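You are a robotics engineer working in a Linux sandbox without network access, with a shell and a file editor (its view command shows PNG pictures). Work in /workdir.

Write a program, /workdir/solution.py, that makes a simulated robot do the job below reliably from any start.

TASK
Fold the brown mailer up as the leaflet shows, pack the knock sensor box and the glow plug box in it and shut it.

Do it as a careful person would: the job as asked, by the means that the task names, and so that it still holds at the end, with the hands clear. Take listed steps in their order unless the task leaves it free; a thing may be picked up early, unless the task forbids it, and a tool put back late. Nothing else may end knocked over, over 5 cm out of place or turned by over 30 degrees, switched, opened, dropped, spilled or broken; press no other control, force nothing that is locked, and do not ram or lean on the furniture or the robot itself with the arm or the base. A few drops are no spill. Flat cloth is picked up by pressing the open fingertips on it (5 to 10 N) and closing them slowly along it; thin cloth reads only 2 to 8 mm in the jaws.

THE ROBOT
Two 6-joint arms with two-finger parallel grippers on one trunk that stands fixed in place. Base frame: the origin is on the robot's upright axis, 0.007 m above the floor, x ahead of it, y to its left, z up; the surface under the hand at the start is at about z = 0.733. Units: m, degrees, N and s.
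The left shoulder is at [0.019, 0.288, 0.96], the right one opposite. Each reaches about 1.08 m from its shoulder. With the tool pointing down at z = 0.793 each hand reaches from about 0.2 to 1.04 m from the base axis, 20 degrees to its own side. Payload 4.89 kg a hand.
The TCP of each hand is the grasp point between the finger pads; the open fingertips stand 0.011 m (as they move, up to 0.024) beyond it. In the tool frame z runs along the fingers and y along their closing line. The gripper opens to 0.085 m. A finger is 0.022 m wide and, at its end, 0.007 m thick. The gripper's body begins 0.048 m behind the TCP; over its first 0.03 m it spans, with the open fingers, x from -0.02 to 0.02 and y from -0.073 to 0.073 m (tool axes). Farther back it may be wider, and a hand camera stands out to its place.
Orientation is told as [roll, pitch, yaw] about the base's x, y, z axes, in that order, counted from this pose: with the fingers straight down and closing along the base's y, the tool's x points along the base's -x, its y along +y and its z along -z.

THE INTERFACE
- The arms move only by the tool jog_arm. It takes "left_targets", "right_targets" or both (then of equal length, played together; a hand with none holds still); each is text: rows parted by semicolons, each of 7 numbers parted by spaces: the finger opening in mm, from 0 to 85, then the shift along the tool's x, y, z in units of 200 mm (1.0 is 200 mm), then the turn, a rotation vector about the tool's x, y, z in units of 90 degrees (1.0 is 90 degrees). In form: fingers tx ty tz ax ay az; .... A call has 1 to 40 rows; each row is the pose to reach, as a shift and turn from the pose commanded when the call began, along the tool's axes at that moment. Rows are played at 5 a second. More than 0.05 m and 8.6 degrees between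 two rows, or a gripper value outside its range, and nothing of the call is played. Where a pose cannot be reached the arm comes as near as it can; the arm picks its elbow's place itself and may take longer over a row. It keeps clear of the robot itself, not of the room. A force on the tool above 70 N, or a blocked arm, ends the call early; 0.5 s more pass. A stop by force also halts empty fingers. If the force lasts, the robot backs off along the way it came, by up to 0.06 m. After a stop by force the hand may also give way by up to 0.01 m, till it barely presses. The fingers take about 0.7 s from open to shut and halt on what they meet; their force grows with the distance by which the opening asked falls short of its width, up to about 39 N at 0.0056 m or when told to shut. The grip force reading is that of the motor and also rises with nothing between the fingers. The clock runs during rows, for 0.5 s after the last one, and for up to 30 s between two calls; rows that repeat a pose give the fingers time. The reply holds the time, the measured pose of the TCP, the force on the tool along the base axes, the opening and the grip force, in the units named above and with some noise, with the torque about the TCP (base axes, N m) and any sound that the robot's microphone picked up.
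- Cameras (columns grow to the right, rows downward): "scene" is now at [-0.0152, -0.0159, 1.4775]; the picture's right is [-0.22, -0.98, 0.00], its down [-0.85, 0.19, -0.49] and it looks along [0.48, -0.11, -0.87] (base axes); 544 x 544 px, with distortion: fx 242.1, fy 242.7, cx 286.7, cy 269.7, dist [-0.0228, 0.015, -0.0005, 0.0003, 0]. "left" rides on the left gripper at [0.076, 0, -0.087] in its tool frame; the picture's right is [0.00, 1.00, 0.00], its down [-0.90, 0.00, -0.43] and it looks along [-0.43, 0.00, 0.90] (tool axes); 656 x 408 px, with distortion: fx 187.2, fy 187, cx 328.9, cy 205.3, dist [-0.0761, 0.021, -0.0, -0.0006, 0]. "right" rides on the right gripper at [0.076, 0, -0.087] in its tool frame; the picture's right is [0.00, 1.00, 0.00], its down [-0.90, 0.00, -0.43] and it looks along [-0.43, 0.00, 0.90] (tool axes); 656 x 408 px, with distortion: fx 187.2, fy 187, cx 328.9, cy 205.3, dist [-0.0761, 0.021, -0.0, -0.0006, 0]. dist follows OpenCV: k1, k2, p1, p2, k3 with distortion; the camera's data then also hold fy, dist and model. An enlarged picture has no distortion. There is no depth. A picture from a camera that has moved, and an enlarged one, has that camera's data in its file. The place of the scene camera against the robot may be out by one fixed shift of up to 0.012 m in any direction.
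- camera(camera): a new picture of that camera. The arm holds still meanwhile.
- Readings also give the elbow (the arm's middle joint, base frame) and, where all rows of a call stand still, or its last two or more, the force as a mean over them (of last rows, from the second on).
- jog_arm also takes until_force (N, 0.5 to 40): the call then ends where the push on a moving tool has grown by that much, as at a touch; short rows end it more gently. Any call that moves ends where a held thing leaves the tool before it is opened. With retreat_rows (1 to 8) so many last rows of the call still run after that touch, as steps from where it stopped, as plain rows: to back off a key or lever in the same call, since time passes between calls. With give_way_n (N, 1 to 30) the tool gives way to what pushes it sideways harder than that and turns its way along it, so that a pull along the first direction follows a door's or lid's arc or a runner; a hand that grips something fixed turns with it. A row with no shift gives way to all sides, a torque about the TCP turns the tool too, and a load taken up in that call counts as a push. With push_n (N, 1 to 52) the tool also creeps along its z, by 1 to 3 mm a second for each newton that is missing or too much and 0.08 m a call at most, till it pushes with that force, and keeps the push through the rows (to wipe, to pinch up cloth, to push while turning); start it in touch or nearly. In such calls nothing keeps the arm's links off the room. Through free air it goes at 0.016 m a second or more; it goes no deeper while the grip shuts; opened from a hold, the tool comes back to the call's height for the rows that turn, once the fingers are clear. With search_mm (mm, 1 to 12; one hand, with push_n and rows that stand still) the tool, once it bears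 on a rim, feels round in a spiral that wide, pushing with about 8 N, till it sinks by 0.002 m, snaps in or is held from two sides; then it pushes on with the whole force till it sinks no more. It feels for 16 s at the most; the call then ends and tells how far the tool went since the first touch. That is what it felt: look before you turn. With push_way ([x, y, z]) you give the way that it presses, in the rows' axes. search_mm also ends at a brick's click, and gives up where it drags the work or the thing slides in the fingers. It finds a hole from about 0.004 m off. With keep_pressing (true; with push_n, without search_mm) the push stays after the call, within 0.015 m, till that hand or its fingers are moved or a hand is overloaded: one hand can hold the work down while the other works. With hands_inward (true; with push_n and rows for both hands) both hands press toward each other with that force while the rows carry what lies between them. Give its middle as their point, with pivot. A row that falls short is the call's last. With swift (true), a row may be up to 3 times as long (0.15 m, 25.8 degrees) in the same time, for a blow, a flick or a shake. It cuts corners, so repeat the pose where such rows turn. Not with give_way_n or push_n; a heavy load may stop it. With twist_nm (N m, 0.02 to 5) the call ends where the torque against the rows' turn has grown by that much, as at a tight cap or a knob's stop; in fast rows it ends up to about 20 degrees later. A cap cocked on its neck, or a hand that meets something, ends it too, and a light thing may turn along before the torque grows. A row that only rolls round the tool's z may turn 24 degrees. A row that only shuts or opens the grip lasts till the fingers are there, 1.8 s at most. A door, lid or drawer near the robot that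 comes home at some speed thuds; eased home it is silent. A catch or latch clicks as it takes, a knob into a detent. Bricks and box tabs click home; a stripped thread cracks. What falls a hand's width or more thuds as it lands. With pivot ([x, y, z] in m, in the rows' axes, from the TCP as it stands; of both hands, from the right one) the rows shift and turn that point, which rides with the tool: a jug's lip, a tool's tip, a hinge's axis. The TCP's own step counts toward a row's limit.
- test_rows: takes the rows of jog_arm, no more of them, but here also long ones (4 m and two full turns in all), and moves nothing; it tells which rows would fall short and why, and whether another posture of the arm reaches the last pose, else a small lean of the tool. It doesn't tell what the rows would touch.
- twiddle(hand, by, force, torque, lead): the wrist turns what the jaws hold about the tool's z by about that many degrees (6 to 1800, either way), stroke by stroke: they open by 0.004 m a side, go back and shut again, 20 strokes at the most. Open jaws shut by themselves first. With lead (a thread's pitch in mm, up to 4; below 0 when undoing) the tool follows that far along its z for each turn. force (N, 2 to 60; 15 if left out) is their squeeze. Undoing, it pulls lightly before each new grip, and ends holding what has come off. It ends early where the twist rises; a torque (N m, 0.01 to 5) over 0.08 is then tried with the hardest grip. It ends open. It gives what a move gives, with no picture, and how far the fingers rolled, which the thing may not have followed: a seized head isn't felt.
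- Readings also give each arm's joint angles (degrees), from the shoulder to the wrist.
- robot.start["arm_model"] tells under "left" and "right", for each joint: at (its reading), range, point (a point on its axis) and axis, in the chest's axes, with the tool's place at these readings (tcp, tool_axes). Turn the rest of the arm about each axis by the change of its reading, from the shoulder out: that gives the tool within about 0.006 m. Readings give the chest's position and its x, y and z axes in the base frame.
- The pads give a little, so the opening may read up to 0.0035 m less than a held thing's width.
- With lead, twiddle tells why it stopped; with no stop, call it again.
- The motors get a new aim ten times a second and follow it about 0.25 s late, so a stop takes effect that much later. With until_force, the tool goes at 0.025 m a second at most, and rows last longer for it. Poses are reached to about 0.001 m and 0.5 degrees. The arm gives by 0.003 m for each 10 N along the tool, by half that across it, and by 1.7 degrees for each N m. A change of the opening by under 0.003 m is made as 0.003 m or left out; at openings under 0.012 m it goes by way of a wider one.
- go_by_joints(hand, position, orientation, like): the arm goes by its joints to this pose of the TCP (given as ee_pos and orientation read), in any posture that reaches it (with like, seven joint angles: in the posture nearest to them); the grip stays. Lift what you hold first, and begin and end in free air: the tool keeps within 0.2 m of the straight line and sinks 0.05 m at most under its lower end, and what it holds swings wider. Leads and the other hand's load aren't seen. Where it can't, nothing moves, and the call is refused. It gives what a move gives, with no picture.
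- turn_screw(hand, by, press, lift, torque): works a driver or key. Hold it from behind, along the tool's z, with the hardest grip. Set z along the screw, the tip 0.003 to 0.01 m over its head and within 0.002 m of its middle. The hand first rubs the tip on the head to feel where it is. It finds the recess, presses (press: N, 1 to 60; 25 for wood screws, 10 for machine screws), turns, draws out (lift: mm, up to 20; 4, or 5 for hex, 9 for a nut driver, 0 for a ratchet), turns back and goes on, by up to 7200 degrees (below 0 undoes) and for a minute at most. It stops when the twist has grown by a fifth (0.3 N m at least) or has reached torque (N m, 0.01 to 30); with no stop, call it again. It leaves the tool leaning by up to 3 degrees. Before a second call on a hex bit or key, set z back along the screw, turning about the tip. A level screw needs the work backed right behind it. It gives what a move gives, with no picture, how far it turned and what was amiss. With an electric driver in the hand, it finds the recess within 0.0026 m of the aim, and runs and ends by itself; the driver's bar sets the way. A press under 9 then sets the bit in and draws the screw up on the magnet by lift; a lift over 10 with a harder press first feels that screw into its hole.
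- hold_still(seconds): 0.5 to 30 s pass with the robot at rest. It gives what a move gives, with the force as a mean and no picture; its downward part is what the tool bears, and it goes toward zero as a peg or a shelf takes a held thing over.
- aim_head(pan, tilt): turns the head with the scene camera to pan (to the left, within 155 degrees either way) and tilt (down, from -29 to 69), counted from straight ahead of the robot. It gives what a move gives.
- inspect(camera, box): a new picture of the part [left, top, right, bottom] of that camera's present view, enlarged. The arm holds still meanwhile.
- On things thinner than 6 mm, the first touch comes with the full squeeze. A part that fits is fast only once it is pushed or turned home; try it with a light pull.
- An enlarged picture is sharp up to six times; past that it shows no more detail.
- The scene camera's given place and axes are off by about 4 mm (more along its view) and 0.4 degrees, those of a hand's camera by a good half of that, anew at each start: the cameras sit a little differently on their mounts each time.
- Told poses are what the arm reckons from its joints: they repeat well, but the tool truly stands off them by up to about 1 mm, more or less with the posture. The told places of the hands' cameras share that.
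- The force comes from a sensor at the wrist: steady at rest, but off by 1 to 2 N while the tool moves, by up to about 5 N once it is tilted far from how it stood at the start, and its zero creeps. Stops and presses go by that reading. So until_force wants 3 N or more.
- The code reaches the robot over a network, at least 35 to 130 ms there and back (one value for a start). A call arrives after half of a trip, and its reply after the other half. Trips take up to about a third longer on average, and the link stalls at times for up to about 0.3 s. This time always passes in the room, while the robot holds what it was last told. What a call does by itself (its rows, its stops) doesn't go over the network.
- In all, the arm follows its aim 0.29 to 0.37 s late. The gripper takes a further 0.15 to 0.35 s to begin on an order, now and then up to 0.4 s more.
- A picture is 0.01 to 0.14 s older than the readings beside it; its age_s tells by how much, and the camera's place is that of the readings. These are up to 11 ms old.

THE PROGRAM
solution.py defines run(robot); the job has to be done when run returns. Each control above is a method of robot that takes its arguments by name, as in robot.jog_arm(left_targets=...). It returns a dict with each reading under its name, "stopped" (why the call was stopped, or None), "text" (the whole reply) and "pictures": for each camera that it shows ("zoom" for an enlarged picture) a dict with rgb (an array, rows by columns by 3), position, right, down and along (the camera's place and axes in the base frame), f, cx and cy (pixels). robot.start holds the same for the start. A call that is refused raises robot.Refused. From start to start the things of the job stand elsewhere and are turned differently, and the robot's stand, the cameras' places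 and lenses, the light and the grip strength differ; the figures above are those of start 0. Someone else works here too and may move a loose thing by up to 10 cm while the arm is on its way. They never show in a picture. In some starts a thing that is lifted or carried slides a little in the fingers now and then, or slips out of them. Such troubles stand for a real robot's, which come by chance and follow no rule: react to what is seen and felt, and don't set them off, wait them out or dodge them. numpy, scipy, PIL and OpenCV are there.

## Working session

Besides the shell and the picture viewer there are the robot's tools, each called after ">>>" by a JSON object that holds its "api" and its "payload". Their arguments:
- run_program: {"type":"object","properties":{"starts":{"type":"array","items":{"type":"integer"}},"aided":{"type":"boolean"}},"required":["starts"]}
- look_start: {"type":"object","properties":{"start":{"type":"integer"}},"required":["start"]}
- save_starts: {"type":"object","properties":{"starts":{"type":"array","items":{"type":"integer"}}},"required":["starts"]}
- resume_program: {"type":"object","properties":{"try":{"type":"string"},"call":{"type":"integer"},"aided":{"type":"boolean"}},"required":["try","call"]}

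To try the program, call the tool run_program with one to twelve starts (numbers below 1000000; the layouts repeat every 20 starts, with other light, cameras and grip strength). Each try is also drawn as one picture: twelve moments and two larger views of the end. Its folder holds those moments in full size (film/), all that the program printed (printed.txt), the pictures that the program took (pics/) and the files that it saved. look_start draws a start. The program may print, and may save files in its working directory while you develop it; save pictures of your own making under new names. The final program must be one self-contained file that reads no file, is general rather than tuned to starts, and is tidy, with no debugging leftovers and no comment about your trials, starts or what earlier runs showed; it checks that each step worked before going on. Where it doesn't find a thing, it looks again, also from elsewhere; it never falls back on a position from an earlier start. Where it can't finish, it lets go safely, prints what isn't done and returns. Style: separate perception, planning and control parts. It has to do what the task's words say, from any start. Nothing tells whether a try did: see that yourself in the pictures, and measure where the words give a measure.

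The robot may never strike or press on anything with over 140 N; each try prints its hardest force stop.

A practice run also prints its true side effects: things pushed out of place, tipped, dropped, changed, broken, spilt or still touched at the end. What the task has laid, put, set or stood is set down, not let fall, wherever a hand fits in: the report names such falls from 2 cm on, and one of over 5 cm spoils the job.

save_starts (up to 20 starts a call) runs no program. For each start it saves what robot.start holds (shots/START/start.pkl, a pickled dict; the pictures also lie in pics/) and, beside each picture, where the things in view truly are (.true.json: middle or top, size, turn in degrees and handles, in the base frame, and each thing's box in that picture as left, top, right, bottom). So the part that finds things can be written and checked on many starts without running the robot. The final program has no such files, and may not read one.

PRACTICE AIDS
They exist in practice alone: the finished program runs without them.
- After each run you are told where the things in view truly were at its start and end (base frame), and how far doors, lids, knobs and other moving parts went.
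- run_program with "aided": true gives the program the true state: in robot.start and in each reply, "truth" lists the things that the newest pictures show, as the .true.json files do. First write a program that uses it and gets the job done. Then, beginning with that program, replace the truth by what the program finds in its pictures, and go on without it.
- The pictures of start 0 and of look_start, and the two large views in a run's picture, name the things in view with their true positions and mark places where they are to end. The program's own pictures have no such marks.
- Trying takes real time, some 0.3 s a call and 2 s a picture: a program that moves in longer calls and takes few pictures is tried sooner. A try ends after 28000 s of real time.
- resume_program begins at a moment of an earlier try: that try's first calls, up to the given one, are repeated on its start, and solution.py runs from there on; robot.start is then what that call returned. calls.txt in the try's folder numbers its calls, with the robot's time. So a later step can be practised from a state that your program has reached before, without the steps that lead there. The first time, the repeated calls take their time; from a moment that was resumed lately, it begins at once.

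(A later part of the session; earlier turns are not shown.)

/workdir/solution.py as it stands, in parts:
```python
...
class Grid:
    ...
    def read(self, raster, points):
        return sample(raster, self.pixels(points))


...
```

```bash
cd /workdir; cat src/[a-z]_*.py > solution.py; awk 'length>120' solution.py | head; python3 -m pyflakes solution.py 2>&1 | head; cat src/a_geometry.py; sed -n 1,235p src/b_perception.py
```

```text
python3.13: No module named pyflakes
"""Fold the brown mailer, pack the knock sensor box and the glow plug box in it and shut it.

Lengths are in mm, angles in degrees, forces in N. The mailer's frame lies on the bench under
the middle of its base: X toward its right wall, Y toward its lid, Z up.
"""
import re
from collections import namedtuple
from functools import partial
from itertools import product

import cv2
import numpy as np
from scipy import ndimage
from scipy.optimize import least_squares, minimize
from scipy.spatial import ConvexHull
from scipy.spatial.transform import Rotation

# =============================================================================================
# Geometry: frames, the robot, the mailer and the boxes
# =============================================================================================

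HANDS = ("left", "right")
EX, EY, EZ = np.eye(3)


class Trouble(Exception):
    """A step did not work."""


def vec(*values):
    return np.array(values, float)


def sin(angle):
    return np.sin(np.radians(angle))


def cos(angle):
    return np.cos(np.radians(angle))


def bearing(x, y):
    return float(np.degrees(np.arctan2(y, x)))


def wrap(angle, period=360):
    return (angle + period / 2) % period - period / 2


def rot(axis, angle):
    return cv2.Rodrigues(np.radians(angle) * np.asarray(axis, float))[0]


def rectangle(x0, x1, y0, y1):
    return [(x0, y0), (x1, y0), (x1, y1), (x0, y1)]


def prism(outline, bottom, top):
    return np.array([(x, y, z) for z in (bottom, top) for x, y in outline], float)


class Frame:
    """A frame in the robot's base frame; its X rises at the slope."""

    def __init__(self, origin, yaw, slope=0):
        self.origin, self.yaw, self.slope = vec(*origin), yaw, slope
        self.axes = rot(EZ, yaw) @ rot(EY, -slope)

    def to_base(self, points):
        return self.origin + np.asarray(points, float) @ self.axes.T

    def to_local(self, points):
        return (np.asarray(points, float) - self.origin) @ self.axes

    def shifted(self, shift):
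        return Frame(self.origin + shift, self.yaw)

    def apart(self, other, radius=100):
        """About how far a point at this radius moves from one frame to the other."""
        turn = np.radians(abs(wrap(other.yaw - self.yaw)))
        return np.linalg.norm((other.origin - self.origin)[:2]) + radius * turn


class Pose(namedtuple("Pose", "tcp axes gap push", defaults=[np.zeros(3)])):
    """A hand's place and tool axes in the base frame, its fingers' opening and the force that it exerts."""

    def shifted(self, shift):
        return Pose(self.tcp + shift, self.axes, self.gap)

    def raised(self, height):
        return self.shifted(height * EZ)

    def drawn_back(self, distance):
        return self.shifted(-distance * self.axes[:, 2])

    def opened(self, gap):
        return self._replace(gap=gap)

    def spin_to(self, other):
        """The rotation vector, in the tool's axes, that leads to another pose."""
        return Rotation.from_matrix(self.axes.T @ other.axes).as_rotvec(degrees=True)

    def tip(self, edge=(0, 0)):
        return self.tcp + self.axes @ vec(*edge, tip_length(self.gap))


def tip_length(gap):
    """How far the fingertips stand beyond the TCP."""
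    return np.sqrt(57.49 ** 2 - (gap / 2 - 5.7) ** 2) - 33


def tool(camera, lean=0, toward=0):
    """Axes of a downward tool with its camera at one bearing, its body leaning toward another."""
    return rot((-sin(toward), cos(toward), 0), lean) @ rot(EZ, camera - 180) @ np.diag([-1.0, 1, -1])


def joint_axes(model, angles):
    """Points (m, from the chest) and directions of an arm's joint axes, and its TCP."""
    turn, shift, points, axes = np.eye(3), np.zeros(3), [], []
    for point, axis, at, angle in zip(model["point"], model["axis"], model["at"], angles):
        points.append(turn @ point + shift)
        axes.append(turn @ axis)
        step = rot(axes[-1], angle - at)
        turn, shift = step @ turn, step @ (shift - points[-1]) + points[-1]
    return np.array(points), np.array(axes), turn @ model["tcp"] + shift


CARD = 3.0                        # thickness; the creases lie in its middle
HALF_X, HALF_Y = 88.2, 56.5       # the base, crease to crease
WALL, RIM, INNER = 63.0, 6.8, 61.5
EAR_X, EAR = 84.8, 52.5
LID, TUCK = 109.4, 56.6
WING_X = 77.1
TOP = WALL + CARD / 2             # height of the creases at the top of the walls
MIDDLE = vec(0, 80, 0)            # of the flat blank

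Panel = namedtuple("Panel", "parent crease outward outline")


def cut_panels():
    """The panels of the flat blank, each after the one that it hangs on."""
    lid, tuck = HALF_Y + WALL, HALF_Y + WALL + LID
    rim, inner = HALF_X + WALL, HALF_X + WALL + RIM
    corner = [(52 + 20 * cos(a), tuck + TUCK - 20 + 20 * sin(a)) for a in (0, 30, 60, 90)]
    panels = {
        "base": Panel(None, (0, 0), (1, 0), rectangle(-HALF_X, HALF_X, -HALF_Y, HALF_Y)),
        "front wall": Panel("base", (0, -HALF_Y), (0, -1), rectangle(-EAR_X, EAR_X, -lid, -HALF_Y)),
        "back wall": Panel("base", (0, HALF_Y), (0, 1), rectangle(-EAR_X, EAR_X, HALF_Y, lid)),
        "lid": Panel("back wall", (0, lid), (0, 1), rectangle(-WING_X, WING_X, lid, tuck)),
        "tuck": Panel("lid", (0, tuck), (0, 1),
                      [(-72, tuck), (72, tuck)] + corner + [(-x, y) for x, y in corner[::-1]]),
    }
    ear = [(0, 3), (EAR, 3), (EAR, 46.5), (26, 61), (0, 61)]
    wing = [(0, 4), (10, 6), (24, 13), (37, 26), (54, 48), (54, 84), (0, 102)]
    for side, s in zip(HANDS, (-1, 1)):
        for name, parent, x, outline in (
                ("front ear", "front wall", EAR_X, [(EAR_X + w, -HALF_Y - h) for w, h in ear]),
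                ("back ear", "back wall", EAR_X, [(EAR_X + w, HALF_Y + h) for w, h in ear]),
                ("wing", "lid", WING_X, [(WING_X + w, lid + h) for w, h in wing]),
                ("outer wall", "base", HALF_X, rectangle(HALF_X, rim, -57, 57)),
                ("rim", side + " outer wall", rim, rectangle(rim, inner, -53, 53)),
                ("inner wall", side + " rim", inner,
                 [(inner, -53), (inner + INNER, -50.5), (inner + INNER, 50.5), (inner, 53)])):
            panels[f"{side} {name}"] = Panel(parent, (s * x, 0), (s, 0), [(s * u, v) for u, v in outline])
    return panels


PANELS = cut_panels()
PRISMS = {name: prism(panel.outline, 0, CARD) for name, panel in PANELS.items()}


class Mailer(namedtuple("Mailer", "frame folds")):
    """Where the mailer lies and how far each panel is folded from flat."""

    def folded(self, folds):
        return Mailer(self.frame, {**self.folds, **folds})

    def lid_lies_flat(self):
        return self.folds.get("back wall", 0) < 70

    def places(self):
        """For each panel, the turn and shift that take it from the flat blank to where it is folded."""
        places = {None: (np.eye(3), np.zeros(3))}
        for name, panel in PANELS.items():
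            axes, origin = places[panel.parent]
            crease = vec(*panel.crease, CARD / 2)
            turn = rot((panel.outward[1], -panel.outward[0], 0), self.folds.get(name, 0))
            places[name] = axes @ turn, origin + axes @ (crease - turn @ crease)
        return places

    def point(self, name, x, y):
        """Where a point of the flat blank has gone, in the mailer's frame."""
        axes, origin = self.places()[name]
        return origin + axes @ (x, y, CARD / 2)

    def corners(self):
        """The corners of every panel in the base frame."""
        places = self.places()
        return [self.frame.to_base(PRISMS[name] @ places[name][0].T + places[name][1]) for name in PANELS]


class Carton(namedtuple("Carton", "name length width height hue face_down", defaults=[False])):
    """A box to be packed."""

    def corners(self, frame):
        x, y = self.length / 2, self.width / 2
        return frame.to_base(prism(rectangle(-x, x, -y, y), 0, self.height))

    def propped(self, rim, yaw, slope):
        """The box's frame when one end is down and its underside leans on this point of the mailer's rim."""
        frame = Frame(rim, yaw, slope)
        return Frame(frame.to_base((np.sign(slope) * self.length / 2 - TOP / sin(slope), 0, 0)), yaw, slope)


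KNOCK_SENSOR_BOX = Carton("knock sensor box", 85, 45, 18, 178)
GLOW_PLUG_BOX = Carton("glow plug box", 105, 24, 21, 358)
CARTONS = (KNOCK_SENSOR_BOX, GLOW_PLUG_BOX)


# =============================================================================================
# Perception
# =============================================================================================

class Grid:
    """A level raster in the base frame; rows grow with x, columns with y."""

    def __init__(self, centre, half, cell):
        self.corner, self.cell = vec(*centre[:2]) - half, cell
        self.shape = tuple(int(2 * h / cell) + 1 for h in np.broadcast_to(half, 2))

    def points(self, z):
        places = self.corner + self.cell * np.indices(self.shape).transpose(1, 2, 0)
        return np.dstack([places, np.full(self.shape, z)])

    def pixels(self, points):
        return ((np.asarray(points)[..., :2] - self.corner) / self.cell)[..., ::-1]

    def fill(self, shapes):
        return fill_hulls(self.shape, [self.pixels(shape) for shape in shapes])

    def distance_to(self, mask):
        return ndimage.distance_transform_edt(~mask) * self.cell if mask.any() else np.full(self.shape, 1e3)

    def signed_distance_to(self, mask):
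        return self.distance_to(mask) - self.distance_to(~mask)

    def read(self, raster, points):
        return sample(raster, self.pixels(points))


def sample(image, pixels):
    return ndimage.map_coordinates(image, [pixels[..., 1], pixels[..., 0]], output=float, order=1, mode="nearest")


def fill_hulls(shape, pixel_sets):
    mask = np.zeros(shape, np.uint8)
    for pixels in pixel_sets:
        cv2.fillConvexPoly(mask, cv2.convexHull(np.round(pixels * 16).astype(np.int32)), 1, shift=4)
    return mask > 0


def morph(mask, operation, radius):
    size = 2 * int(round(radius)) + 1
    disc = cv2.getStructuringElement(cv2.MORPH_ELLIPSE, (size, size))
    return cv2.morphologyEx(mask.astype(np.uint8), operation, disc) > 0


def patches(mask, least):
    """The connected parts of a mask that have at least so many pixels, the largest first."""
    labels, count = ndimage.label(mask, np.ones((3, 3)))
    sizes = np.bincount(labels.ravel(), minlength=count + 1)[1:]
    return [labels == i + 1 for i in np.argsort(-sizes) if sizes[i] >= least]


def contrast(colour):
    """The largest step in any colour channel around each pixel."""
    return cv2.morphologyEx(colour, cv2.MORPH_GRADIENT, np.ones((3, 3))).max(2)


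def arm_spheres(joints, axes, hand):
    """Rows of x, y, z and radius that cover an arm and its gripper."""
    def on_tool(*point):
        return hand.tcp + hand.axes @ point

    upper_end = joints[3] + axes[1] * ((joints[1] - joints[3]) @ axes[1])
    chain = [joints[0], joints[1], upper_end, *joints[3:], on_tool(0, 0, -110)]
    rods = list(zip(chain, chain[1:], (85, 75, 85, 65, 66, 62, 52)))
    rods += [(on_tool(-40, 0, -100), on_tool(82, 0, -100), 32), (on_tool(0, -52, -60), on_tool(0, 52, -60), 25)]
    for s in (-1, 1):
        root = on_tool(0, s * (hand.gap / 2 + 14), tip_length(hand.gap) - 48)
        rods += [(on_tool(0, s * 45, -55), root, 22), (root, hand.tip((0, s * (hand.gap / 2 + 8))), 14)]
    return np.array([(*point, radius) for start, end, radius in rods
                     for point in np.linspace(start, end, int(3 * np.linalg.norm(end - start) / radius) + 2)])


class Camera:
    """The camera of a picture, standing off its given place by offset."""

    def __init__(self, picture, offset=0):
        self.position = 1000 * vec(*picture["position"]) + offset
        self.axes = np.array([picture[name] for name in ("right", "down", "along")], float)
        self.focal = vec(picture["f"], picture.get("fy", picture["f"]))
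        self.centre = vec(picture["cx"], picture["cy"])
        self.k1, self.k2 = picture.get("dist", (0, 0))[:2]
        self.shape = picture["rgb"].shape[:2]

    def project(self, points):
        local = (points - self.position) @ self.axes.T
        flat = local[..., :2] / np.maximum(local[..., 2:], 10)
        square = np.minimum((flat ** 2).sum(-1, keepdims=True), 4)
        return self.centre + self.focal * flat * (1 + self.k1 * square + self.k2 * square ** 2)

    def shows(self, points):
        pixels = self.project(points)
        return ((pixels > 3) & (pixels < vec(*self.shape[::-1]) - 4)).all(-1)

    def pixel_size(self, point):
        return (point - self.position) @ self.axes[2] / self.focal[0]

    def window(self, points):
        """The box of the picture's own proportions that holds these points."""
        pixels, size = self.project(points), vec(*self.shape[::-1])
        half = size * np.clip((np.ptp(pixels, axis=0) / size).max(), 0.17, 0.98) / 2
        middle = np.clip((pixels.min(0) + pixels.max(0)) / 2, half, size - half)
        return [int(v) for v in (*(middle - half), *(middle + half))]

    def shadow(self, points, z):
        """Where the sight lines through these points meet the level z."""
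        rays = points - self.position
        return self.position + rays * (z - self.position[2]) / rays[..., 2:]

    def ground(self, pixel, z):
        return self.shadow(self.position + vec(*(pixel - self.centre) / self.focal, 1) @ self.axes, z)


class View(Camera):
    """A picture, its colours scaled so that the bench is (1, 1, 1), with masks of card and of the arms."""

    def __init__(self, picture, spheres, offset=0):
        super().__init__(picture, offset)
        self.hidden = self.cover(spheres)
        colour = cv2.GaussianBlur(np.asarray(picture["rgb"], np.float32), (0, 0), 0.8)
        self.colour = colour / self.bench_colour(colour[~self.hidden][::7])
        red, green, blue = cv2.split(self.colour)
        tan = ((red - blue) / np.sqrt(red + blue + 0.05) > 0.14) & (green - blue > 0.25 * (red - blue))
        self.card = ndimage.binary_fill_holes(morph(morph(tan, cv2.MORPH_OPEN, 1), cv2.MORPH_CLOSE, 1))

    def cover(self, spheres):
        mask = np.zeros(self.shape, np.uint8)
        for centre, radius, pixel in zip(spheres[:, :3], spheres[:, 3], self.project(spheres[:, :3])):
            ray = centre - self.position
            slant = ray @ self.axes[2] / np.linalg.norm(ray)
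            if slant > 0.4 and np.linalg.norm(ray) > 2 * radius:
                size = radius / self.pixel_size(centre) / np.sqrt(slant)
                cv2.circle(mask, tuple(int(v) for v in pixel), int(size) + 1, 1, -1)
        if mask.mean() > 0.97:
            raise Trouble("the arms hide the view")
        return mask > 0

    @staticmethod
    def bench_colour(pixels):
        pale = pixels[pixels.min(1) >= np.percentile(pixels.min(1), 85)]
        shade = pixels / np.median(pale, axis=0)
        return np.median(pixels[(shade.min(1) > 0.7) & (np.ptp(shade, axis=1) < 0.08)], axis=0)

    def from_above(self, image, grid, z, outside=0):
        pixels = self.project(grid.points(z)).astype(np.float32)
        return cv2.remap(np.asarray(image, np.float32), pixels, None, cv2.INTER_LINEAR, borderValue=outside)

    def silhouette(self, mailer):
        return fill_hulls(self.shape, [self.project(corners) for corners in mailer.corners()])


def edge_weights(spacing=4):
    """The matrix that turns the panels' corners into points along all their edges."""
    total, first, rows = sum(map(len, PRISMS.values())), 0, []
    for corners in PRISMS.values():
        count = len(corners) // 2
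        for start in range(2 * count):
            end = start - start % count + (start + 1) % count
            steps = int(np.linalg.norm(corners[end] - corners[start]) / spacing) + 1
            for share in (np.arange(steps) + 0.5) / steps:
                rows.append(np.zeros(total))
                rows[-1][[first + start, first + end]] = 1 - share, share
        first += 2 * count
    return np.array(rows)


EDGE_WEIGHTS = edge_weights()


def outline_weights(view, mailer):
    """The rows of EDGE_WEIGHTS that lie on the mailer's outline and in plain view."""
    corners = mailer.corners()
    points = EDGE_WEIGHTS @ np.vstack(corners)
    pixels = view.project(points)
    solid = morph(view.silhouette(mailer), cv2.MORPH_CLOSE, 4 / view.pixel_size(mailer.frame.origin))
    inner = morph(solid, cv2.MORPH_ERODE, 2)
    keep = view.shows(points) & (sample(inner, pixels) < 0.5) & (sample(view.hidden, pixels) == 0)
    for panel in corners:
        sides = ConvexHull(view.project(panel), qhull_options="QJ").equations
        keep &= (pixels @ sides[:, :2].T + sides[:, 2]).max(1) > -0.3
    return EDGE_WEIGHTS[keep]


def agreement(view, mailer):
    """Card pixels that the mailer would cover, less the other pixels that it would cover."""
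    covered = view.silhouette(mailer) & ~view.hidden
    return 2 * np.count_nonzero(covered & view.card) - np.count_nonzero(covered)


def scan_folds(view, mailer, other_folds, margin=120):
    """The mailer as given, or folded toward the other folds if that suits the view better by so many mm2."""
    shapes = [mailer.folded({name: (1 - share) * mailer.folds.get(name, 0) + share * angle
                             for name, angle in other_folds.items()}) for share in np.linspace(0, 1, 9)]
    scores = view.pixel_size(mailer.frame.origin) ** 2 * np.array([agreement(view, shape) for shape in shapes])
    return shapes[np.flatnonzero(scores >= scores.max() - margin)[0]]


def search_mailer(view, mailer, turns):
    """The mailer, shifted anywhere in the view and turned by one of these angles, where it suits best."""
    origin = mailer.frame.origin
    scene, stamp = Grid(origin, 720, 4), Grid(origin, 360, 4)
    evidence = view.from_above(np.where(view.hidden, 0, 2 * view.card - 1), scene, origin[2])
    found = []
    for turn in turns:
        turned = mailer._replace(frame=Frame(origin, mailer.frame.yaw + turn))
        inside = stamp.fill([view.shadow(corners, origin[2]) for corners in turned.corners()])
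        template = 2 * inside.astype(np.float32) - morph(inside, cv2.MORPH_DILATE, 3)
        _, score, _, (column, row) = cv2.minMaxLoc(cv2.matchTemplate(evidence, template, cv2.TM_CCORR))
        shift = scene.corner + scene.cell * vec(row, column) - stamp.corner
        found.append((score, Frame(origin + (*shift, 0), turned.frame.yaw)))
    return mailer._replace(frame=max(found, key=lambda entry: entry[0])[1])


def fit_mailer(view, mailer, loose=None, free_height=False):
    """Fits the mailer's outline to the card in a view.

    loose gives the spread of the folds that may be off. Returns the mailer and the share of
    its outline that lies on an edge of the card.
    """
    loose = loose or {}
    distance = view.pixel_size(mailer.frame.origin) * np.where(
        view.card, 0.5 - ndimage.distance_transform_edt(view.card),
        ndimage.distance_transform_edt(~view.card) - 0.5).astype(np.float32)
    spread = vec(15, 15, 25 if free_height else 0, 6, *loose.values())

    def changed(change):
        change = change * spread
        folds = {name: mailer.folds.get(name, 0) + by for name, by in zip(loose, change[4:])}
        return Mailer(Frame(mailer.frame.origin + change[:3], mailer.frame.yaw + change[3]), {**mailer.folds, **folds})
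```

```bash
cd /workdir && sed -n 330,430p src/b_perception.py; cat src/d_arms.py
```

```text
    return frame if overlap > 0.7 else None


def locate_propped_carton(view, carton, tray):
    """The frame of a box that leans on a side wall of the mailer, which has the frame tray, or None."""
    fits = []
    for patch, place in ink_patches(view, carton, tray.origin[2]):
        fits += [fit_carton(view, carton._replace(face_down=face_down), patch, place) for face_down in (False, True)]
        fits.append(fit_propped_carton(view, carton, patch, tray, np.sign(tray.to_local(place)[0])))
    good = [(frame, overlap) for frame, overlap in fits if overlap > (0.47 if frame.slope else 0.7)]
    frame, _ = max(good, key=lambda entry: entry[1], default=(None, 0))
    return frame if frame and frame.slope else None


class Bench:
    """How far each place is from the bench's edge (inside) and from other things on it (room)."""

    def __init__(self, view, mailer, cartons):
        z = mailer.frame.origin[2]
        grid = self.grid = Grid((620, 0), (460, 600), 3)
        colour = view.from_above(view.colour, grid, z)
        even = view.from_above(contrast(cv2.blur(view.colour, (3, 3))), grid, z) < 0.07
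        bare = morph(even & (colour.min(2) > 0.68) & (np.ptp(colour, axis=2) < 0.1), cv2.MORPH_OPEN, 2)
        own = [carton.corners(frame) for carton, frame in cartons.items()] + mailer.corners()
        from_own = grid.distance_to(grid.fill([view.shadow(corners, z) for corners in own]))
        top = [patch for patch in patches(bare, 150) if np.count_nonzero(patch & (from_own < 18)) > 40]
        if not top:
            raise Trouble("the bench top is not in view")
        top = np.any(top, axis=0)
        self.inside = grid.signed_distance_to(~fill_hulls(grid.shape, [np.argwhere(top)[:, ::-1]])) + 3
        in_view, taken = view.from_above(~view.hidden, grid, z) == 1, np.zeros(grid.shape, bool)
        for thing in patches(morph(in_view & ~top & (from_own > 16) & (self.inside > 24), cv2.MORPH_OPEN, 1), 80):
            taken |= thing & (from_own[thing].max() > 45)
        self.room = grid.signed_distance_to(np.logical_or.accumulate(taken, axis=0)) + 6


class Eyes:
    """Takes pictures and finds the mailer and the boxes in them."""

    WORK_AREA = rectangle(220, 1000, -520, 450)

    def __init__(self, arms):
        self.arms, self.offset = arms, np.zeros(3)
        self.wide = arms.call("camera", camera="scene")["pictures"]["scene"]

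    def turn_head(self, pan, tilt):
        self.arms.call("aim_head", pan=pan, tilt=tilt)
        self.wide = self.arms.call("camera", camera="scene")["pictures"]["scene"]

    def zoom(self, points, margin=0):
        """An enlarged view from the head of these points and a margin around them."""
        around = np.vstack([points + (x, y, 0) for x, y in rectangle(-margin, margin, -margin, margin)])
        reply = self.arms.call("inspect", camera="scene", box=Camera(self.wide, self.offset).window(around))
        return View(reply["pictures"]["zoom"], self.arms.spheres(), self.offset)

    def overview(self, z):
        return self.zoom(prism(self.WORK_AREA, z, z))

    def from_hand(self, hand):
        reply = self.arms.call("inspect", camera=hand, box=[80, 0, 576, 308])
        return View(reply["pictures"]["zoom"], self.arms.spheres())

    def find_blank(self, z):
        """The flat blank, wherever it lies at about the level z."""
        for head in (None, (0, 55), (25, 50), (-25, 50)):
            if head:
                self.turn_head(*head)
            guess = search_mailer(self.overview(z), Mailer(Frame((550, 0, z), 0), {}), range(-270, 90, 4))
            mailer, share = fit_mailer(self.zoom(np.vstack(guess.corners()), 35), guess, free_height=True)
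            if share > 0.7:
                return mailer
        raise Trouble("the blank is not to be seen")

    def follow(self, mailer, other_folds):
        """The mailer near where it was, or else anywhere; it may be folded toward the other folds instead."""
        loose = {name: 5 for name in mailer.folds} | {name: 15 for name in other_folds}
        found = []
        for search in (False, True):
            if search:
                mailer = search_mailer(self.overview(mailer.frame.origin[2]), mailer, range(-60, 61, 4))
            view = self.zoom(np.vstack(mailer.corners() + mailer.folded(other_folds).corners()), 40)
            placed, _ = fit_mailer(view, scan_folds(view, mailer, other_folds))
            found.append(fit_mailer(view, scan_folds(view, mailer._replace(frame=placed.frame), other_folds), loose))
            if found[-1][1] > 0.75:
                break
        mailer, share = max(found, key=lambda entry: entry[1])
        if share < 0.5:
            raise Trouble("the mailer does not look as it should")
        return mailer

    def find_carton(self, carton, near):
        """The frame of a box anywhere on the bench, sought from this place outward, or None."""
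        places = [place for _, place in ink_patches(self.overview(near[2]), carton, near[2])]
        for place in sorted(places, key=lambda place: np.linalg.norm(place - near))[:3]:
            frame = locate_carton(self.zoom(place[None], 100), carton, place)
            if frame:
                return frame
        return None


# =============================================================================================
# Control: the arms
# =============================================================================================

def rows_through(start, paths, step, turn):
    """Splits the hands' paths, which are run side by side, into rows of at most this step and turn."""
    rows = []
    for index in range(max(map(len, paths.values()))):
        end = {hand: path[min(index, len(path) - 1)] for hand, path in paths.items()}
        spins = {hand: start[hand].spin_to(end[hand]) for hand in end}
        count = max(max(np.linalg.norm(end[hand].tcp - start[hand].tcp) / step, np.linalg.norm(spins[hand]) / turn)
                    for hand in end)
        for share in np.linspace(0, 1, max(1, int(np.ceil(count - 1e-6))) + 1)[1:]:
            rows.append({hand: Pose(start[hand].tcp + share * (end[hand].tcp - start[hand].tcp),
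                                    start[hand].axes @ rot(spins[hand], share),
                                    start[hand].gap + share * (end[hand].gap - start[hand].gap)) for hand in end})
        start = end
    return rows


class Arms:
    """Moves the hands along paths of poses and keeps the latest readings."""

    JOINT_GIVE = np.diag([0.47, 0.43, 0, 0.28, 0.07, -0.37, 0])     # mm per N and square metre of lever
    TOOL_GIVE = 0.27                                                # mm per N

    def __init__(self, robot):
        self.robot, self.reading, self.heard = robot, robot.start, ""
        self.model = robot.start["arm_model"]
        self.aim = {hand: self.pose(hand) for hand in HANDS}

    def call(self, control, **arguments):
        try:
            reply = getattr(self.robot, control)(**arguments)
        except self.robot.Refused as refusal:
            raise Trouble(f"{control} was refused: {refusal}") from refusal
        if "left_ee_pos" in reply:
            self.reading = reply
        self.heard += " ".join(re.findall("^heard.*", reply["text"], re.MULTILINE))
        return reply

    def pose(self, hand):
        turn = Rotation.from_euler("xyz", self.reading[hand + "_orientation"], degrees=True)
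        return Pose(1000 * vec(*self.reading[hand + "_ee_pos"]), turn.as_matrix() @ tool(180),
                    1000 * self.reading[hand + "_finger_gap"])

    def push(self, hand):
        """The force that the hand exerts."""
        return -vec(*self.reading.get(hand + "_mean force", self.reading[hand + "_wrist_force"]))

    def joints(self, hand):
        return joint_axes(self.model[hand], self.reading[hand + "_joint angles"])

    def spheres(self):
        covers = []
        for hand in HANDS:
            points, axes, _ = self.joints(hand)
            covers.append(arm_spheres(1000 * (points + self.reading["chest position"]), axes, self.pose(hand)))
        return np.vstack(covers)

    def give(self, hand, push):
        """How far the aim has to lie beyond the hand for it to push like this."""
        points, axes, tcp = self.joints(hand)
        levers = np.cross(axes, tcp - points)
        return levers.T @ self.JOINT_GIVE @ levers @ push + self.TOOL_GIVE * push

    def targets(self, rows):
        def line(aim, row):
            numbers = np.clip(row.gap, 0, 85), *(row.tcp - aim.tcp) @ aim.axes / 200, *aim.spin_to(row) / 90
            return " ".join(f"{number:.5f}" for number in numbers)

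        return {hand + "_targets": ";".join(line(self.aim[hand], row[hand]) for row in rows) for hand in rows[0]}

    def play(self, rows, options):
        """Plays rows till they end or the robot stops; returns its report and the rows that are left."""
        for first in range(0, len(rows), 40):
            reply = self.call("jog_arm", **self.targets(rows[first:first + 40]), **options)
            if reply["stopped"] or "out of reach" in reply["text"]:
                number = re.search(r"row (\d+)", reply["text"])
                played = min(first + (int(number.group(1)) if number else 0), len(rows) - 1)
                left = [{**self.aim, **row} for row in rows[played:]]
                self.aim = {hand: self.pose(hand).opened(left[0][hand].gap) for hand in HANDS}
                return reply["stopped"] or "a pose is out of reach", left
            self.aim.update(rows[first:first + 40][-1])
        return "", []

    def move(self, paths, step=40, turn=8, wait=0, **options):
        """Runs a path for each hand named, then waits so many rows. True if a touch or a slip cut it short."""
        aims = {hand: [pose.shifted(self.give(hand, pose.push)) for pose in path] for hand, path in paths.items()}
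        pressing = {hand: [self.aim[hand]] for hand in HANDS if hand not in paths and self.push(hand)[2] < -8}
        rows, self.heard = rows_through(self.aim, aims, step, turn), ""
        report, rows = self.play(rows + rows[-1:] * wait, options)
        for _ in range(5):
            # Card that turns between the fingers is reported as having left them.
            if "left the tool" in report and "click" not in self.heard:
                rest = {hand: [row[hand] for row in rows] for hand in HANDS}
                report, rows = self.play(rows_through(self.aim, rest, 40, 8), options)
        if "as much as was asked" in report or "left the tool" in report:
            if pressing:
                self.play(rows_through(self.aim, pressing, 40, 8), {})
            return True
        if report:
            raise Trouble(report)
        for hand in HANDS:
            off = np.linalg.norm(self.pose(hand).tcp - self.aim[hand].tcp)
            if np.linalg.norm(self.push(hand)) < 3.5 and off > (0.7 if wait or hand not in paths else 2.2):
                self.aim[hand] = self.pose(hand).opened(self.aim[hand].gap)
        return False

    def press(self, poses):
        """Sets the hands down from just above these poses and trims their push by the wrist sensors."""
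        self.move({hand: [pose.raised(8)] for hand, pose in poses.items()}, step=25)
        wanted = {hand: pose.push + self.push(hand) for hand, pose in poses.items()}
        if max(np.linalg.norm(self.push(hand)) for hand in poses) > 8:
            raise Trouble("a hand met something on its way down")
        self.move({hand: [pose.raised(0), pose] for hand, pose in poses.items()}, step=8, wait=2)
        for _ in range(5):
            lack = {hand: wanted[hand] - self.push(hand) for hand in poses}
            if max(abs(force[2]) for force in lack.values()) < 3:
                return
            self.move({hand: [self.aim[hand]._replace(push=1.1 * np.clip(force, -12, 12))]
                       for hand, force in lack.items()}, wait=2)
        raise Trouble("a hand found nothing to press on")

    def rest(self, seconds):
        self.call("hold_still", seconds=seconds)
```

```bash
cd /workdir && cat src/c_planning.py
```

```text
# =============================================================================================
# Planning: where things go, and the hands' poses for each fold
# =============================================================================================

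ARM_FEET = {"left": vec(60, 420), "right": vec(60, -420)}
REACH = 900                                 # of a downward tool on the bench, from the arm's foot
NEAREST_SITE = 452                          # nearer, an arm that leans over the mailer's front meets the trunk
PARKED = {hand: Pose(vec(430, 0.95 * foot[1], 1080), tool(180), 0) for hand, foot in ARM_FEET.items()}
ALONG, ACROSS = tool(-90), tool(0)          # fingers closing along the mailer's X, and along its Y
FINGER_END = np.vstack([prism(rectangle(-11, 11, -6.5, 6.5), 0, 0), prism(rectangle(-6.5, 6.5, -13, 13), -6, -6)])
HAND_OUTLINE = rectangle(-20, 20, -75, 75) + rectangle(-45, 45, -35, 35) + rectangle(-45, 100, -20, 20)

# The bench that the card and the fingers need, in the mailer's frame.
TRAY_ROOM = [rectangle(-252, 252, -72, 72), rectangle(-175, 175, -150, 140)]
BLANK_ROOM = TRAY_ROOM + [rectangle(-146, 146, 120, 240), rectangle(-87, 87, 240, 320)]

# How the other hand presses the mailer to the bench: arguments of Side.at.
HOLDS = {
    "for the front": ((-20, 45, 3), tool(150, 30, 150), 0, (11, 0), (0, -7, -42)),
    "for the back": ((-35, -14, 3.5), tool(-90, 30, 192), 0, (0, 6.5), (0, 7, -45)),
    "between the walls": ((-46, 0, 3), tool(180, 15, 180), 0, (11, 0), (7, 0, -45)),
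    "on the rim": ((-83, -40, 67), rot(EY, -10) @ tool(180, 28, -90), 0, (-11, -6.5), (0, 0, -25)),
}

# Where a fingertip may press to slide the mailer, on the right half of the flat blank.
SLIDE_SPOTS = (("inner wall", 189, 0), ("outer wall", 125, 0), ("rim", 154, -15), ("front ear", 110, -85),
               ("front wall", 45, -88), ("wing", 102, 185), ("lid", 45, 175), ("tuck", 35, 257))

# Panels that are lifted off the bench by pressing a fingertip against their cut edge.
Edge = namedtuple("Edge", "crease outward length axes finger_edge end push")
FRONT_EDGE = Edge(vec(30, -HALF_Y, 1.3), -EY, WALL, tool(-90, 1, -90), (-11, 0), 90, 18)
TUCK_EDGE = Edge(vec(0, HALF_Y + WALL + LID, 1.3), EY, TUCK, tool(-90, 1, 90), (11, 0), 90, 17)
SIDE_EDGE = Edge(vec(HALF_X + WALL + RIM / 2, 0, 1.3), EX, INNER + RIM / 2, tool(0, 1, 0), (-11, 0), 80, 14)

# The fingertips' Y and Z and the hand's lean toward the lid as each box is set into the mailer.
BERTHS = {KNOCK_SENSOR_BOX: (15, 20, -12), GLOW_PLUG_BOX: (-23, 26, 5)}
LANE = 225                                  # the X at which a hand with a box passes the mailer
HIGH_GRIP = 22                              # a box that leans on a wall is gripped so far above its middle


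def other(hand):
    return HANDS[1 - HANDS.index(hand)]


def nearer_hand(point):
    return "left" if point[1] > 0 else "right"


def hand_beside(frame, point):
    """The hand on that side of a mailer where this point lies."""
    return "right" if frame.to_local(point)[0] > 0 else "left"


def beyond_reach(hand, points):
    return np.maximum(np.linalg.norm(points[..., :2] - ARM_FEET[hand], axis=-1) - REACH, 0)


def standby(frame, hand):
    """A pose beside the mailer that leaves the head's view of it free."""
    return Pose(frame.origin + (-20, 260 * np.sign(ARM_FEET[hand][1]), 215), tool(180), 0)


def fingertip_on(point, turn=0):
    axes = tool(180 + turn, 6, 180 + turn)
    return Pose(point - axes @ (11, 0, tip_length(0)), axes, 0, -12 * EZ)


def choose_site(mailer, bench):
    """Where to fold: square to the robot, on the bench, in reach and with elbow room. None if here will do."""
    def lack(raster, site, points, wanted):
        return max(0, wanted - bench.grid.read(raster, site.to_base(prism(points, 0, 0))).min())

    def cost(site):
        from_trunk = site.origin[0] - NEAREST_SITE - 0.25 * abs(site.origin[1])
        needs = (lack(bench.inside, site, PANELS["base"].outline + [(-200, 0), (200, 0)], 10)
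                 + lack(bench.room, site, [(-40, 230), (40, 230), (-250, 130), (250, 130), (300, 0)], 0))
        if mailer.lid_lies_flat():
            needs += (lack(bench.room, site, [(-40, 332), (40, 332)], 0)
                      + min(beyond_reach(hand, site.to_base((0, 316, 0))) for hand in HANDS)
                      + sum(beyond_reach(hand, site.to_base((x, 160, 0))) for hand, x in zip(HANDS, (-107, 107))))
        else:
            needs += 2 * max(0, -from_trunk)
        elbow_room = lack(bench.inside, site, [(-370, 60)], 0) + lack(bench.room, site, [(330, 100)], 80)
        return 8 * needs + elbow_room + abs(from_trunk - 30) + 6 * abs(wrap(site.yaw + 90))

    here = mailer.frame
    sites = (Frame((x, y, here.origin[2]), yaw)
             for x in range(355, 700, 5) for y in range(-160, 161, 20) for yaw in (-96, -90, -84))
    best = min(sites, key=lambda site: cost(site) + 0.1 * site.apart(here))
    return best if cost(here) > cost(best) + 45 else None


def slide_frames(start, end, overshoot=1):
    """The frames that the blank passes as it slides and turns about its middle."""
    turn, frames = wrap(end.yaw - start.yaw), []
    for share in np.linspace(0, overshoot, int(start.apart(end, 200) / 15) + 2):
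        yaw = start.yaw + share * turn
        middle = (1 - share) * start.to_base(MIDDLE) + share * end.to_base(MIDDLE)
        frames.append(Frame(middle - rot(EZ, yaw) @ MIDDLE, yaw))
    return frames


def slide_spots(mailer):
    """The places on the card that are level and borne by the bench or by a finished wall."""
    spots, places = [], mailer.places()
    for side, s in zip(HANDS, (-1, 1)):
        for name, x, y in SLIDE_SPOTS:
            name = name if name in PANELS else f"{side} {name}"
            point, facing = mailer.point(name, s * x, y), places[name][0][2, 2]
            if facing > 0.97 and point[2] < 12:
                spots.append((s * x, y, CARD))
            elif facing < -0.9 and name.endswith("rim"):
                spots.append((s * EAR_X, y, TOP + CARD / 2))
    return np.reshape(spots, (-1, 3))


def plan_slide(mailer, frames, bench):
    """Paths for two fingertips that press on the card, far apart, and lead it through these frames, or None."""
    tracks = np.array([frame.to_base(slide_spots(mailer)) for frame in frames])
    firm = (bench.grid.read(bench.inside, tracks) > 25) & (tracks[..., 0] > 290)
    left, right = (np.flatnonzero((firm & (beyond_reach(hand, tracks) == 0)).all(0)) for hand in HANDS)
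    pairs = [((tracks[:, a, 1] - tracks[:, b, 1]).min(), (a, b)) for a in left for b in right]
    width, pair = max(pairs, default=(0, None))
    if width < 160:
        return None
    midway = frames[len(frames) // 2].yaw
    return {hand: [fingertip_on(point, frame.yaw - midway) for point, frame in zip(tracks[:, spot], frames)]
            for hand, spot in zip(HANDS, pair)}


def work_clearance(mailer, site, bench):
    """How far each place on the bench is from the mailer's way to the site and from the work there."""
    grid = bench.grid
    way = grid.fill([corners for frame in slide_frames(mailer.frame, site)
                     for corners in mailer._replace(frame=frame).corners()])
    rooms = BLANK_ROOM if mailer.lid_lies_flat() else TRAY_ROOM
    work = grid.fill([site.to_base(prism(room, 0, 0)) for room in rooms])
    return np.minimum(grid.distance_to(way) - 8, grid.distance_to(work))


def footprint(carton):
    return np.array([(x, y, 0) for x in np.linspace(-0.5, 0.5, 5) * carton.length
                     for y in vec(-0.5, 0.5) * carton.width])


def free_spot(carton, frame, side, bench, clearance, taken):
    """The nearest frame for a box on this side of the mailer, clear of the work and of the taken places, or None."""
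    grid = bench.grid
    places = grid.points(frame.origin[2])[::3, ::3].reshape(-1, 3)
    usable = ((grid.read(bench.room, places) > 80) & (places[:, 0] > 300) & (beyond_reach(side.worker, places) == 0)
              & ((places - side.origin) @ side.axes[:, 0] > HALF_X))
    for place in taken:
        usable &= np.linalg.norm(places - place, axis=1) > 140
    places, spots = places[usable], []
    for turn in range(-90, 90, 15):
        outlines = places[:, None] + footprint(carton) @ rot(EZ, frame.yaw + turn).T
        fits = ((grid.read(clearance, outlines) > 22) & (grid.read(bench.inside, outlines) > 12)).all(1)
        spots += [(np.linalg.norm(place - frame.origin) + 0.3 * abs(turn), *place, turn) for place in places[fits]]
    return Frame(min(spots)[1:4], frame.yaw + min(spots)[4]) if spots else None


def leaning(x, y):
    """Tool axes with the camera toward the robot and the body leaning by these angles along X and Y."""
    return tool(-90, np.hypot(x, y), bearing(x, y))


class Side:
    """Poses for a working hand and a holding hand. They are written for work from the mailer's
    right side and are mirrored when the left hand works."""

    def __init__(self, mailer, worker):
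        self.mailer, self.worker, self.holder = mailer, worker, other(worker)
        self.sign = 1 if worker == "right" else -1
        self.origin, self.axes = mailer.frame.origin, mailer.frame.axes * (self.sign, 1, 1)

    def at(self, tip, axes, gap=0, edge=(0, 0), push=(0, 0, 0)):
        """The pose that puts a point of the fingers' end (edge, in tool axes) at tip."""
        tcp = vec(*tip) - axes @ vec(*edge, tip_length(gap))
        return Pose(self.origin + self.axes @ tcp, self.axes @ axes * (1, self.sign, 1), gap, self.axes @ push)

    def moved(self, pose, shift):
        return pose.shifted(self.axes @ shift)

    def place_of(self, pose, edge=(0, 0)):
        return (pose.tip((edge[0], self.sign * edge[1])) - self.origin) @ self.axes

    def against(self, point, normal, axes):
        """Shut fingers touching an upright panel at this point, from the side that the normal points to."""
        corners = FINGER_END @ axes.T
        tip = point - corners[:, 2].min() * EZ + (CARD / 2 - (corners @ normal).min()) * normal
        return self.at(tip, axes)

    def edge_arc(self, edge, crease):
        """Carries a cut edge up round its crease, pressing toward the crease for friction."""
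        path = []
        for angle in np.r_[0, 0, 2, 4:30:3, 35:edge.end + 1:5]:
            radial, tangent = cos(angle) * edge.outward + sin(angle) * EZ, cos(angle) * EZ - sin(angle) * edge.outward
            push = (np.interp(angle, [0, 2, 12, 30, 90], [-350, 0, 250, 250, 150]) / edge.length * tangent
                    - np.interp(angle, [30, 70, 90], [edge.push, 12, 8]) * radial)
            path.append(self.at(crease + edge.length * radial, edge.axes, 0, edge.finger_edge, push))
        return path

    def gather_edge(self, edge, span, slope, axes):
        """The outer one of two open fingers leads a lifted edge up round its crease, so that it need not slide.
        The card that bears the crease has this span and slope."""
        def radial(angle):
            return cos(angle) * edge.outward + sin(angle) * EZ

        crease, path = edge.crease + span * (radial(slope) - edge.outward), []
        for angle, gap in zip(np.linspace(slope + 17, 70, 7), np.linspace(70, 40, 7)):
            overlap = np.interp(angle, [45, 70], [11, 25])
            tip = crease + edge.length * radial(angle) + (CARD - gap / 2) * edge.outward - overlap * EZ
            path.append(self.at(tip, axes, gap))
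        return path

    def on_front_wall(self, angle, height=52, push=(0, 0, 0)):
        tip = FRONT_EDGE.crease + rot(EX, -angle) @ (0, -height, -CARD / 2)
        return self.at(tip, FRONT_EDGE.axes, 0, FRONT_EDGE.finger_edge, push)

    def round_tuck(self, wall, slope, gap=0):
        """Fingers round the tuck, which stands at this slope, with the back wall and the lid in line."""
        tip = vec(0, HALF_Y, CARD / 2) + rot(EX, wall) @ (0, WALL + LID, 0) + rot(EX, slope) @ (0, 22, 0)
        return self.at(tip, tool(0, 90 - slope, 90), gap)

    def round_wing(self, height, wall, lid, push, gap):
        """Fingers round the wing, their tips so far along the lid, with the back wall and the lid at these angles."""
        tip = vec(107, HALF_Y, CARD / 2) + rot(EX, wall) @ (0, WALL, 0) + rot(EX, wall + lid) @ (0, height, 0)
        return self.at(tip, tool(0, 90 - wall - lid, 90), gap, push=-push * EZ)

    def gather_wing(self):
        """Open fingers come down over the sloping lid's wing and bring it upright."""
        _, y, z = self.mailer.point("lid", 0, HALF_Y + WALL + 94)
        places = ((y - 11, z + 50, 85), (y - 11, z - 30, 85), (90, 110, 85), (HALF_Y, 126, 30))
        return [self.at((107, y, z), ACROSS, gap) for y, z, gap in places]

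    def on_ear(self, end, angle):
        """A fingertip low on the outer face of the front (end -1) or back (end 1) ear."""
        first = (47, 40, 9) if end > 0 else (35, 35, 0)
        axes = leaning(np.interp(angle, [-40, 0, 50, 110, 150], [*first[:2], 35, 35, 25]),
                       np.interp(angle, [40, 150], [first[2], -8 * end]))
        crease, radial = vec(EAR_X, end * HALF_Y, 6.5), vec(cos(angle), -end * sin(angle), 0)
        if angle < 0:
            return self.against(crease + EAR * radial - 5.5 * EX, end * EY, axes)
        radius = np.interp(angle, [10, 60, 150], [47, 40, 36])
        return self.against(crease + radius * radial, vec(sin(angle), end * cos(angle), 0), axes)

    def round_inner_wall(self, outer, gap=0):
        """Fingers round the upright inner wall, with the outer wall at this angle."""
        return self.at((HALF_X + 66 * cos(outer), 0, 33.5 + 66 * sin(outer)), ALONG, gap)

    def astride_side(self, x, z, gap=56, lean=0, push=0):
        """Fingers astride the side wall, the inner one at x, the hand leaning toward the robot."""
        return self.at((x + gap / 2, 15, z), tool(-90, lean, -90), gap, push=-push * EZ)

    def seating_side(self, gap, push):
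        """The palm on the rim and the fingers low on both faces of the doubled side wall."""
        return self.astride_side(89.5 - max(gap, 9) / 2 - gap / 2, 15, gap, 35, push)

    def round_carton(self, carton, frame, gap):
        turn = self.sign * (frame.yaw - self.mailer.frame.yaw)
        tip = (frame.origin - self.origin) @ self.axes + (carton.height - 8) * EZ
        return self.at(tip, tool(wrap(turn + 45, 180) - 45), gap)

    def is_crowded(self, carton, frame):
        """Whether the open hand round a lying box would meet the mailer's walls or its raised lid."""
        grip = self.round_carton(carton, frame, 85)
        x, y, _ = np.transpose([self.place_of(grip, point) for point in HAND_OUTLINE])
        return not self.mailer.lid_lies_flat() and any((x < np.where(y > HALF_Y, 140, 96)) & (y > -62) & (y < 140))

    def drawing_clear(self, carton, frame):
        """A fingertip that leans away from the mailer on top of a box, and its shift out to the lane."""
        x, y, z = (frame.to_base(carton.height * EZ) - self.origin) @ self.axes
        return self.at((x, y, z), tool(0, 35, 0), 0, (11, 0), -8 * EZ), max(LANE - x, 30) * self.axes[:, 0]

    def round_propped_carton(self, carton, frame):
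        """Fingers round the upper part of a box that leans on a wall, and the way along X in which it rises."""
        upward = np.sign(frame.slope) * frame.axes[:, 0] @ self.axes
        tip = (frame.to_base((carton.height - 8) * EZ) - self.origin) @ self.axes + HIGH_GRIP * upward
        rising = np.sign(upward[0])
        return self.at(tip, tool(0, -rising * min(abs(frame.slope) - 23, 52), 0), carton.width + 18), rising

    def in_berth(self, carton, gap, rising=0):
        y, z, lean = BERTHS[carton]
        return self.at((HIGH_GRIP * rising, y, z), rot(EY, 14 * rising) @ tool(0, lean, 90), gap)

    def carry_route(self, start, end):
        """Low over the bench, along a lane beside the mailer, and over its wall if the end lies inside.
        From the top of a wall it leads straight in."""
        def beside(pose, x, z):
            place = self.place_of(pose)
            return self.moved(pose, (x - place[0], 0, z - place[2]))

        if self.place_of(start)[2] > WALL / 2:
            return [start.raised(75), end.raised(100), end.raised(25)]
        inside = self.place_of(end)[0] < HALF_X and abs(self.place_of(end)[1]) < HALF_Y
        last = [beside(end, 152, 100), beside(end, 0, 100), end.raised(25)] if inside else [end.raised(28)]
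        return [start.raised(28), beside(start, LANE, 42), beside(end, LANE, 42), *last]

    def holding_tuck(self, lid, slope, gap=0, height=26):
        """The holder's fingers round the tuck; the lid's and the tuck's slopes are counted from behind."""
        tip = vec(-30, 58, TOP) + rot(EX, lid) @ (0, LID, 0) + rot(EX, slope) @ (0, height, 0)
        return self.at(tip, rot(EX, slope - 90) @ tool(180, 28, 180), gap)

    def gather_tuck(self, lid):
        """The holder's open fingers come down over the tuck, draw the lid up to this slope and shut."""
        _, y, z = self.mailer.point("lid", 0, HALF_Y + WALL + LID)
        return [self.at((-30, y + 10, z + 15), tool(180, 28, 180), 85),
                self.moved(self.holding_tuck(lid, 90, 85), (0, -30, -6)),
                self.holding_tuck(lid, 95, 24), self.holding_tuck(lid, 95)]

    def on_wing(self, angle):
        axes = leaning(np.interp(angle, [0, 50], [30, 35]), np.interp(angle, [40, 165], [6, -18]))
        point = vec(WING_X, 58, 125) + np.interp(angle, [0, 60, 150], [42, 40, 38]) * vec(cos(angle), -sin(angle), 0)
        return self.against(point, vec(sin(angle), cos(angle), 0), axes)

    def on_lid(self, opening, behind, lean=0, gap=0):
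        """The rear finger on the lid, which stands open by this angle, so far behind its front crease."""
        tip = vec(0, 58, TOP) + rot(EX, -opening) @ (0, behind - LID, CARD / 2)
        return self.at(tip, tool(0, lean, 90), gap, (0, -gap / 2) if gap else (0, 6.5))

    def astride_tuck(self, opening, tuck):
        """The rear finger on the lid and the front finger on the tuck, folded by this angle."""
        ahead, below = 42 + 38 * cos(tuck) + CARD / 2 * sin(tuck), 38 * sin(tuck) + CARD / 2 * (1 - cos(tuck))
        return self.on_lid(opening, 42, opening - bearing(ahead, below), np.hypot(ahead, below))
```

```bash
cd /workdir && cp solution.py dev/final069.py && cp -r src dev/src069 && grep -n "truth\|open(\|pickle\|STOP\|STATE" solution.py; python3 -c "import ast;ast.parse(open('solution.py').read())" && wc -l solution.py
```

```text
1704 solution.py
```

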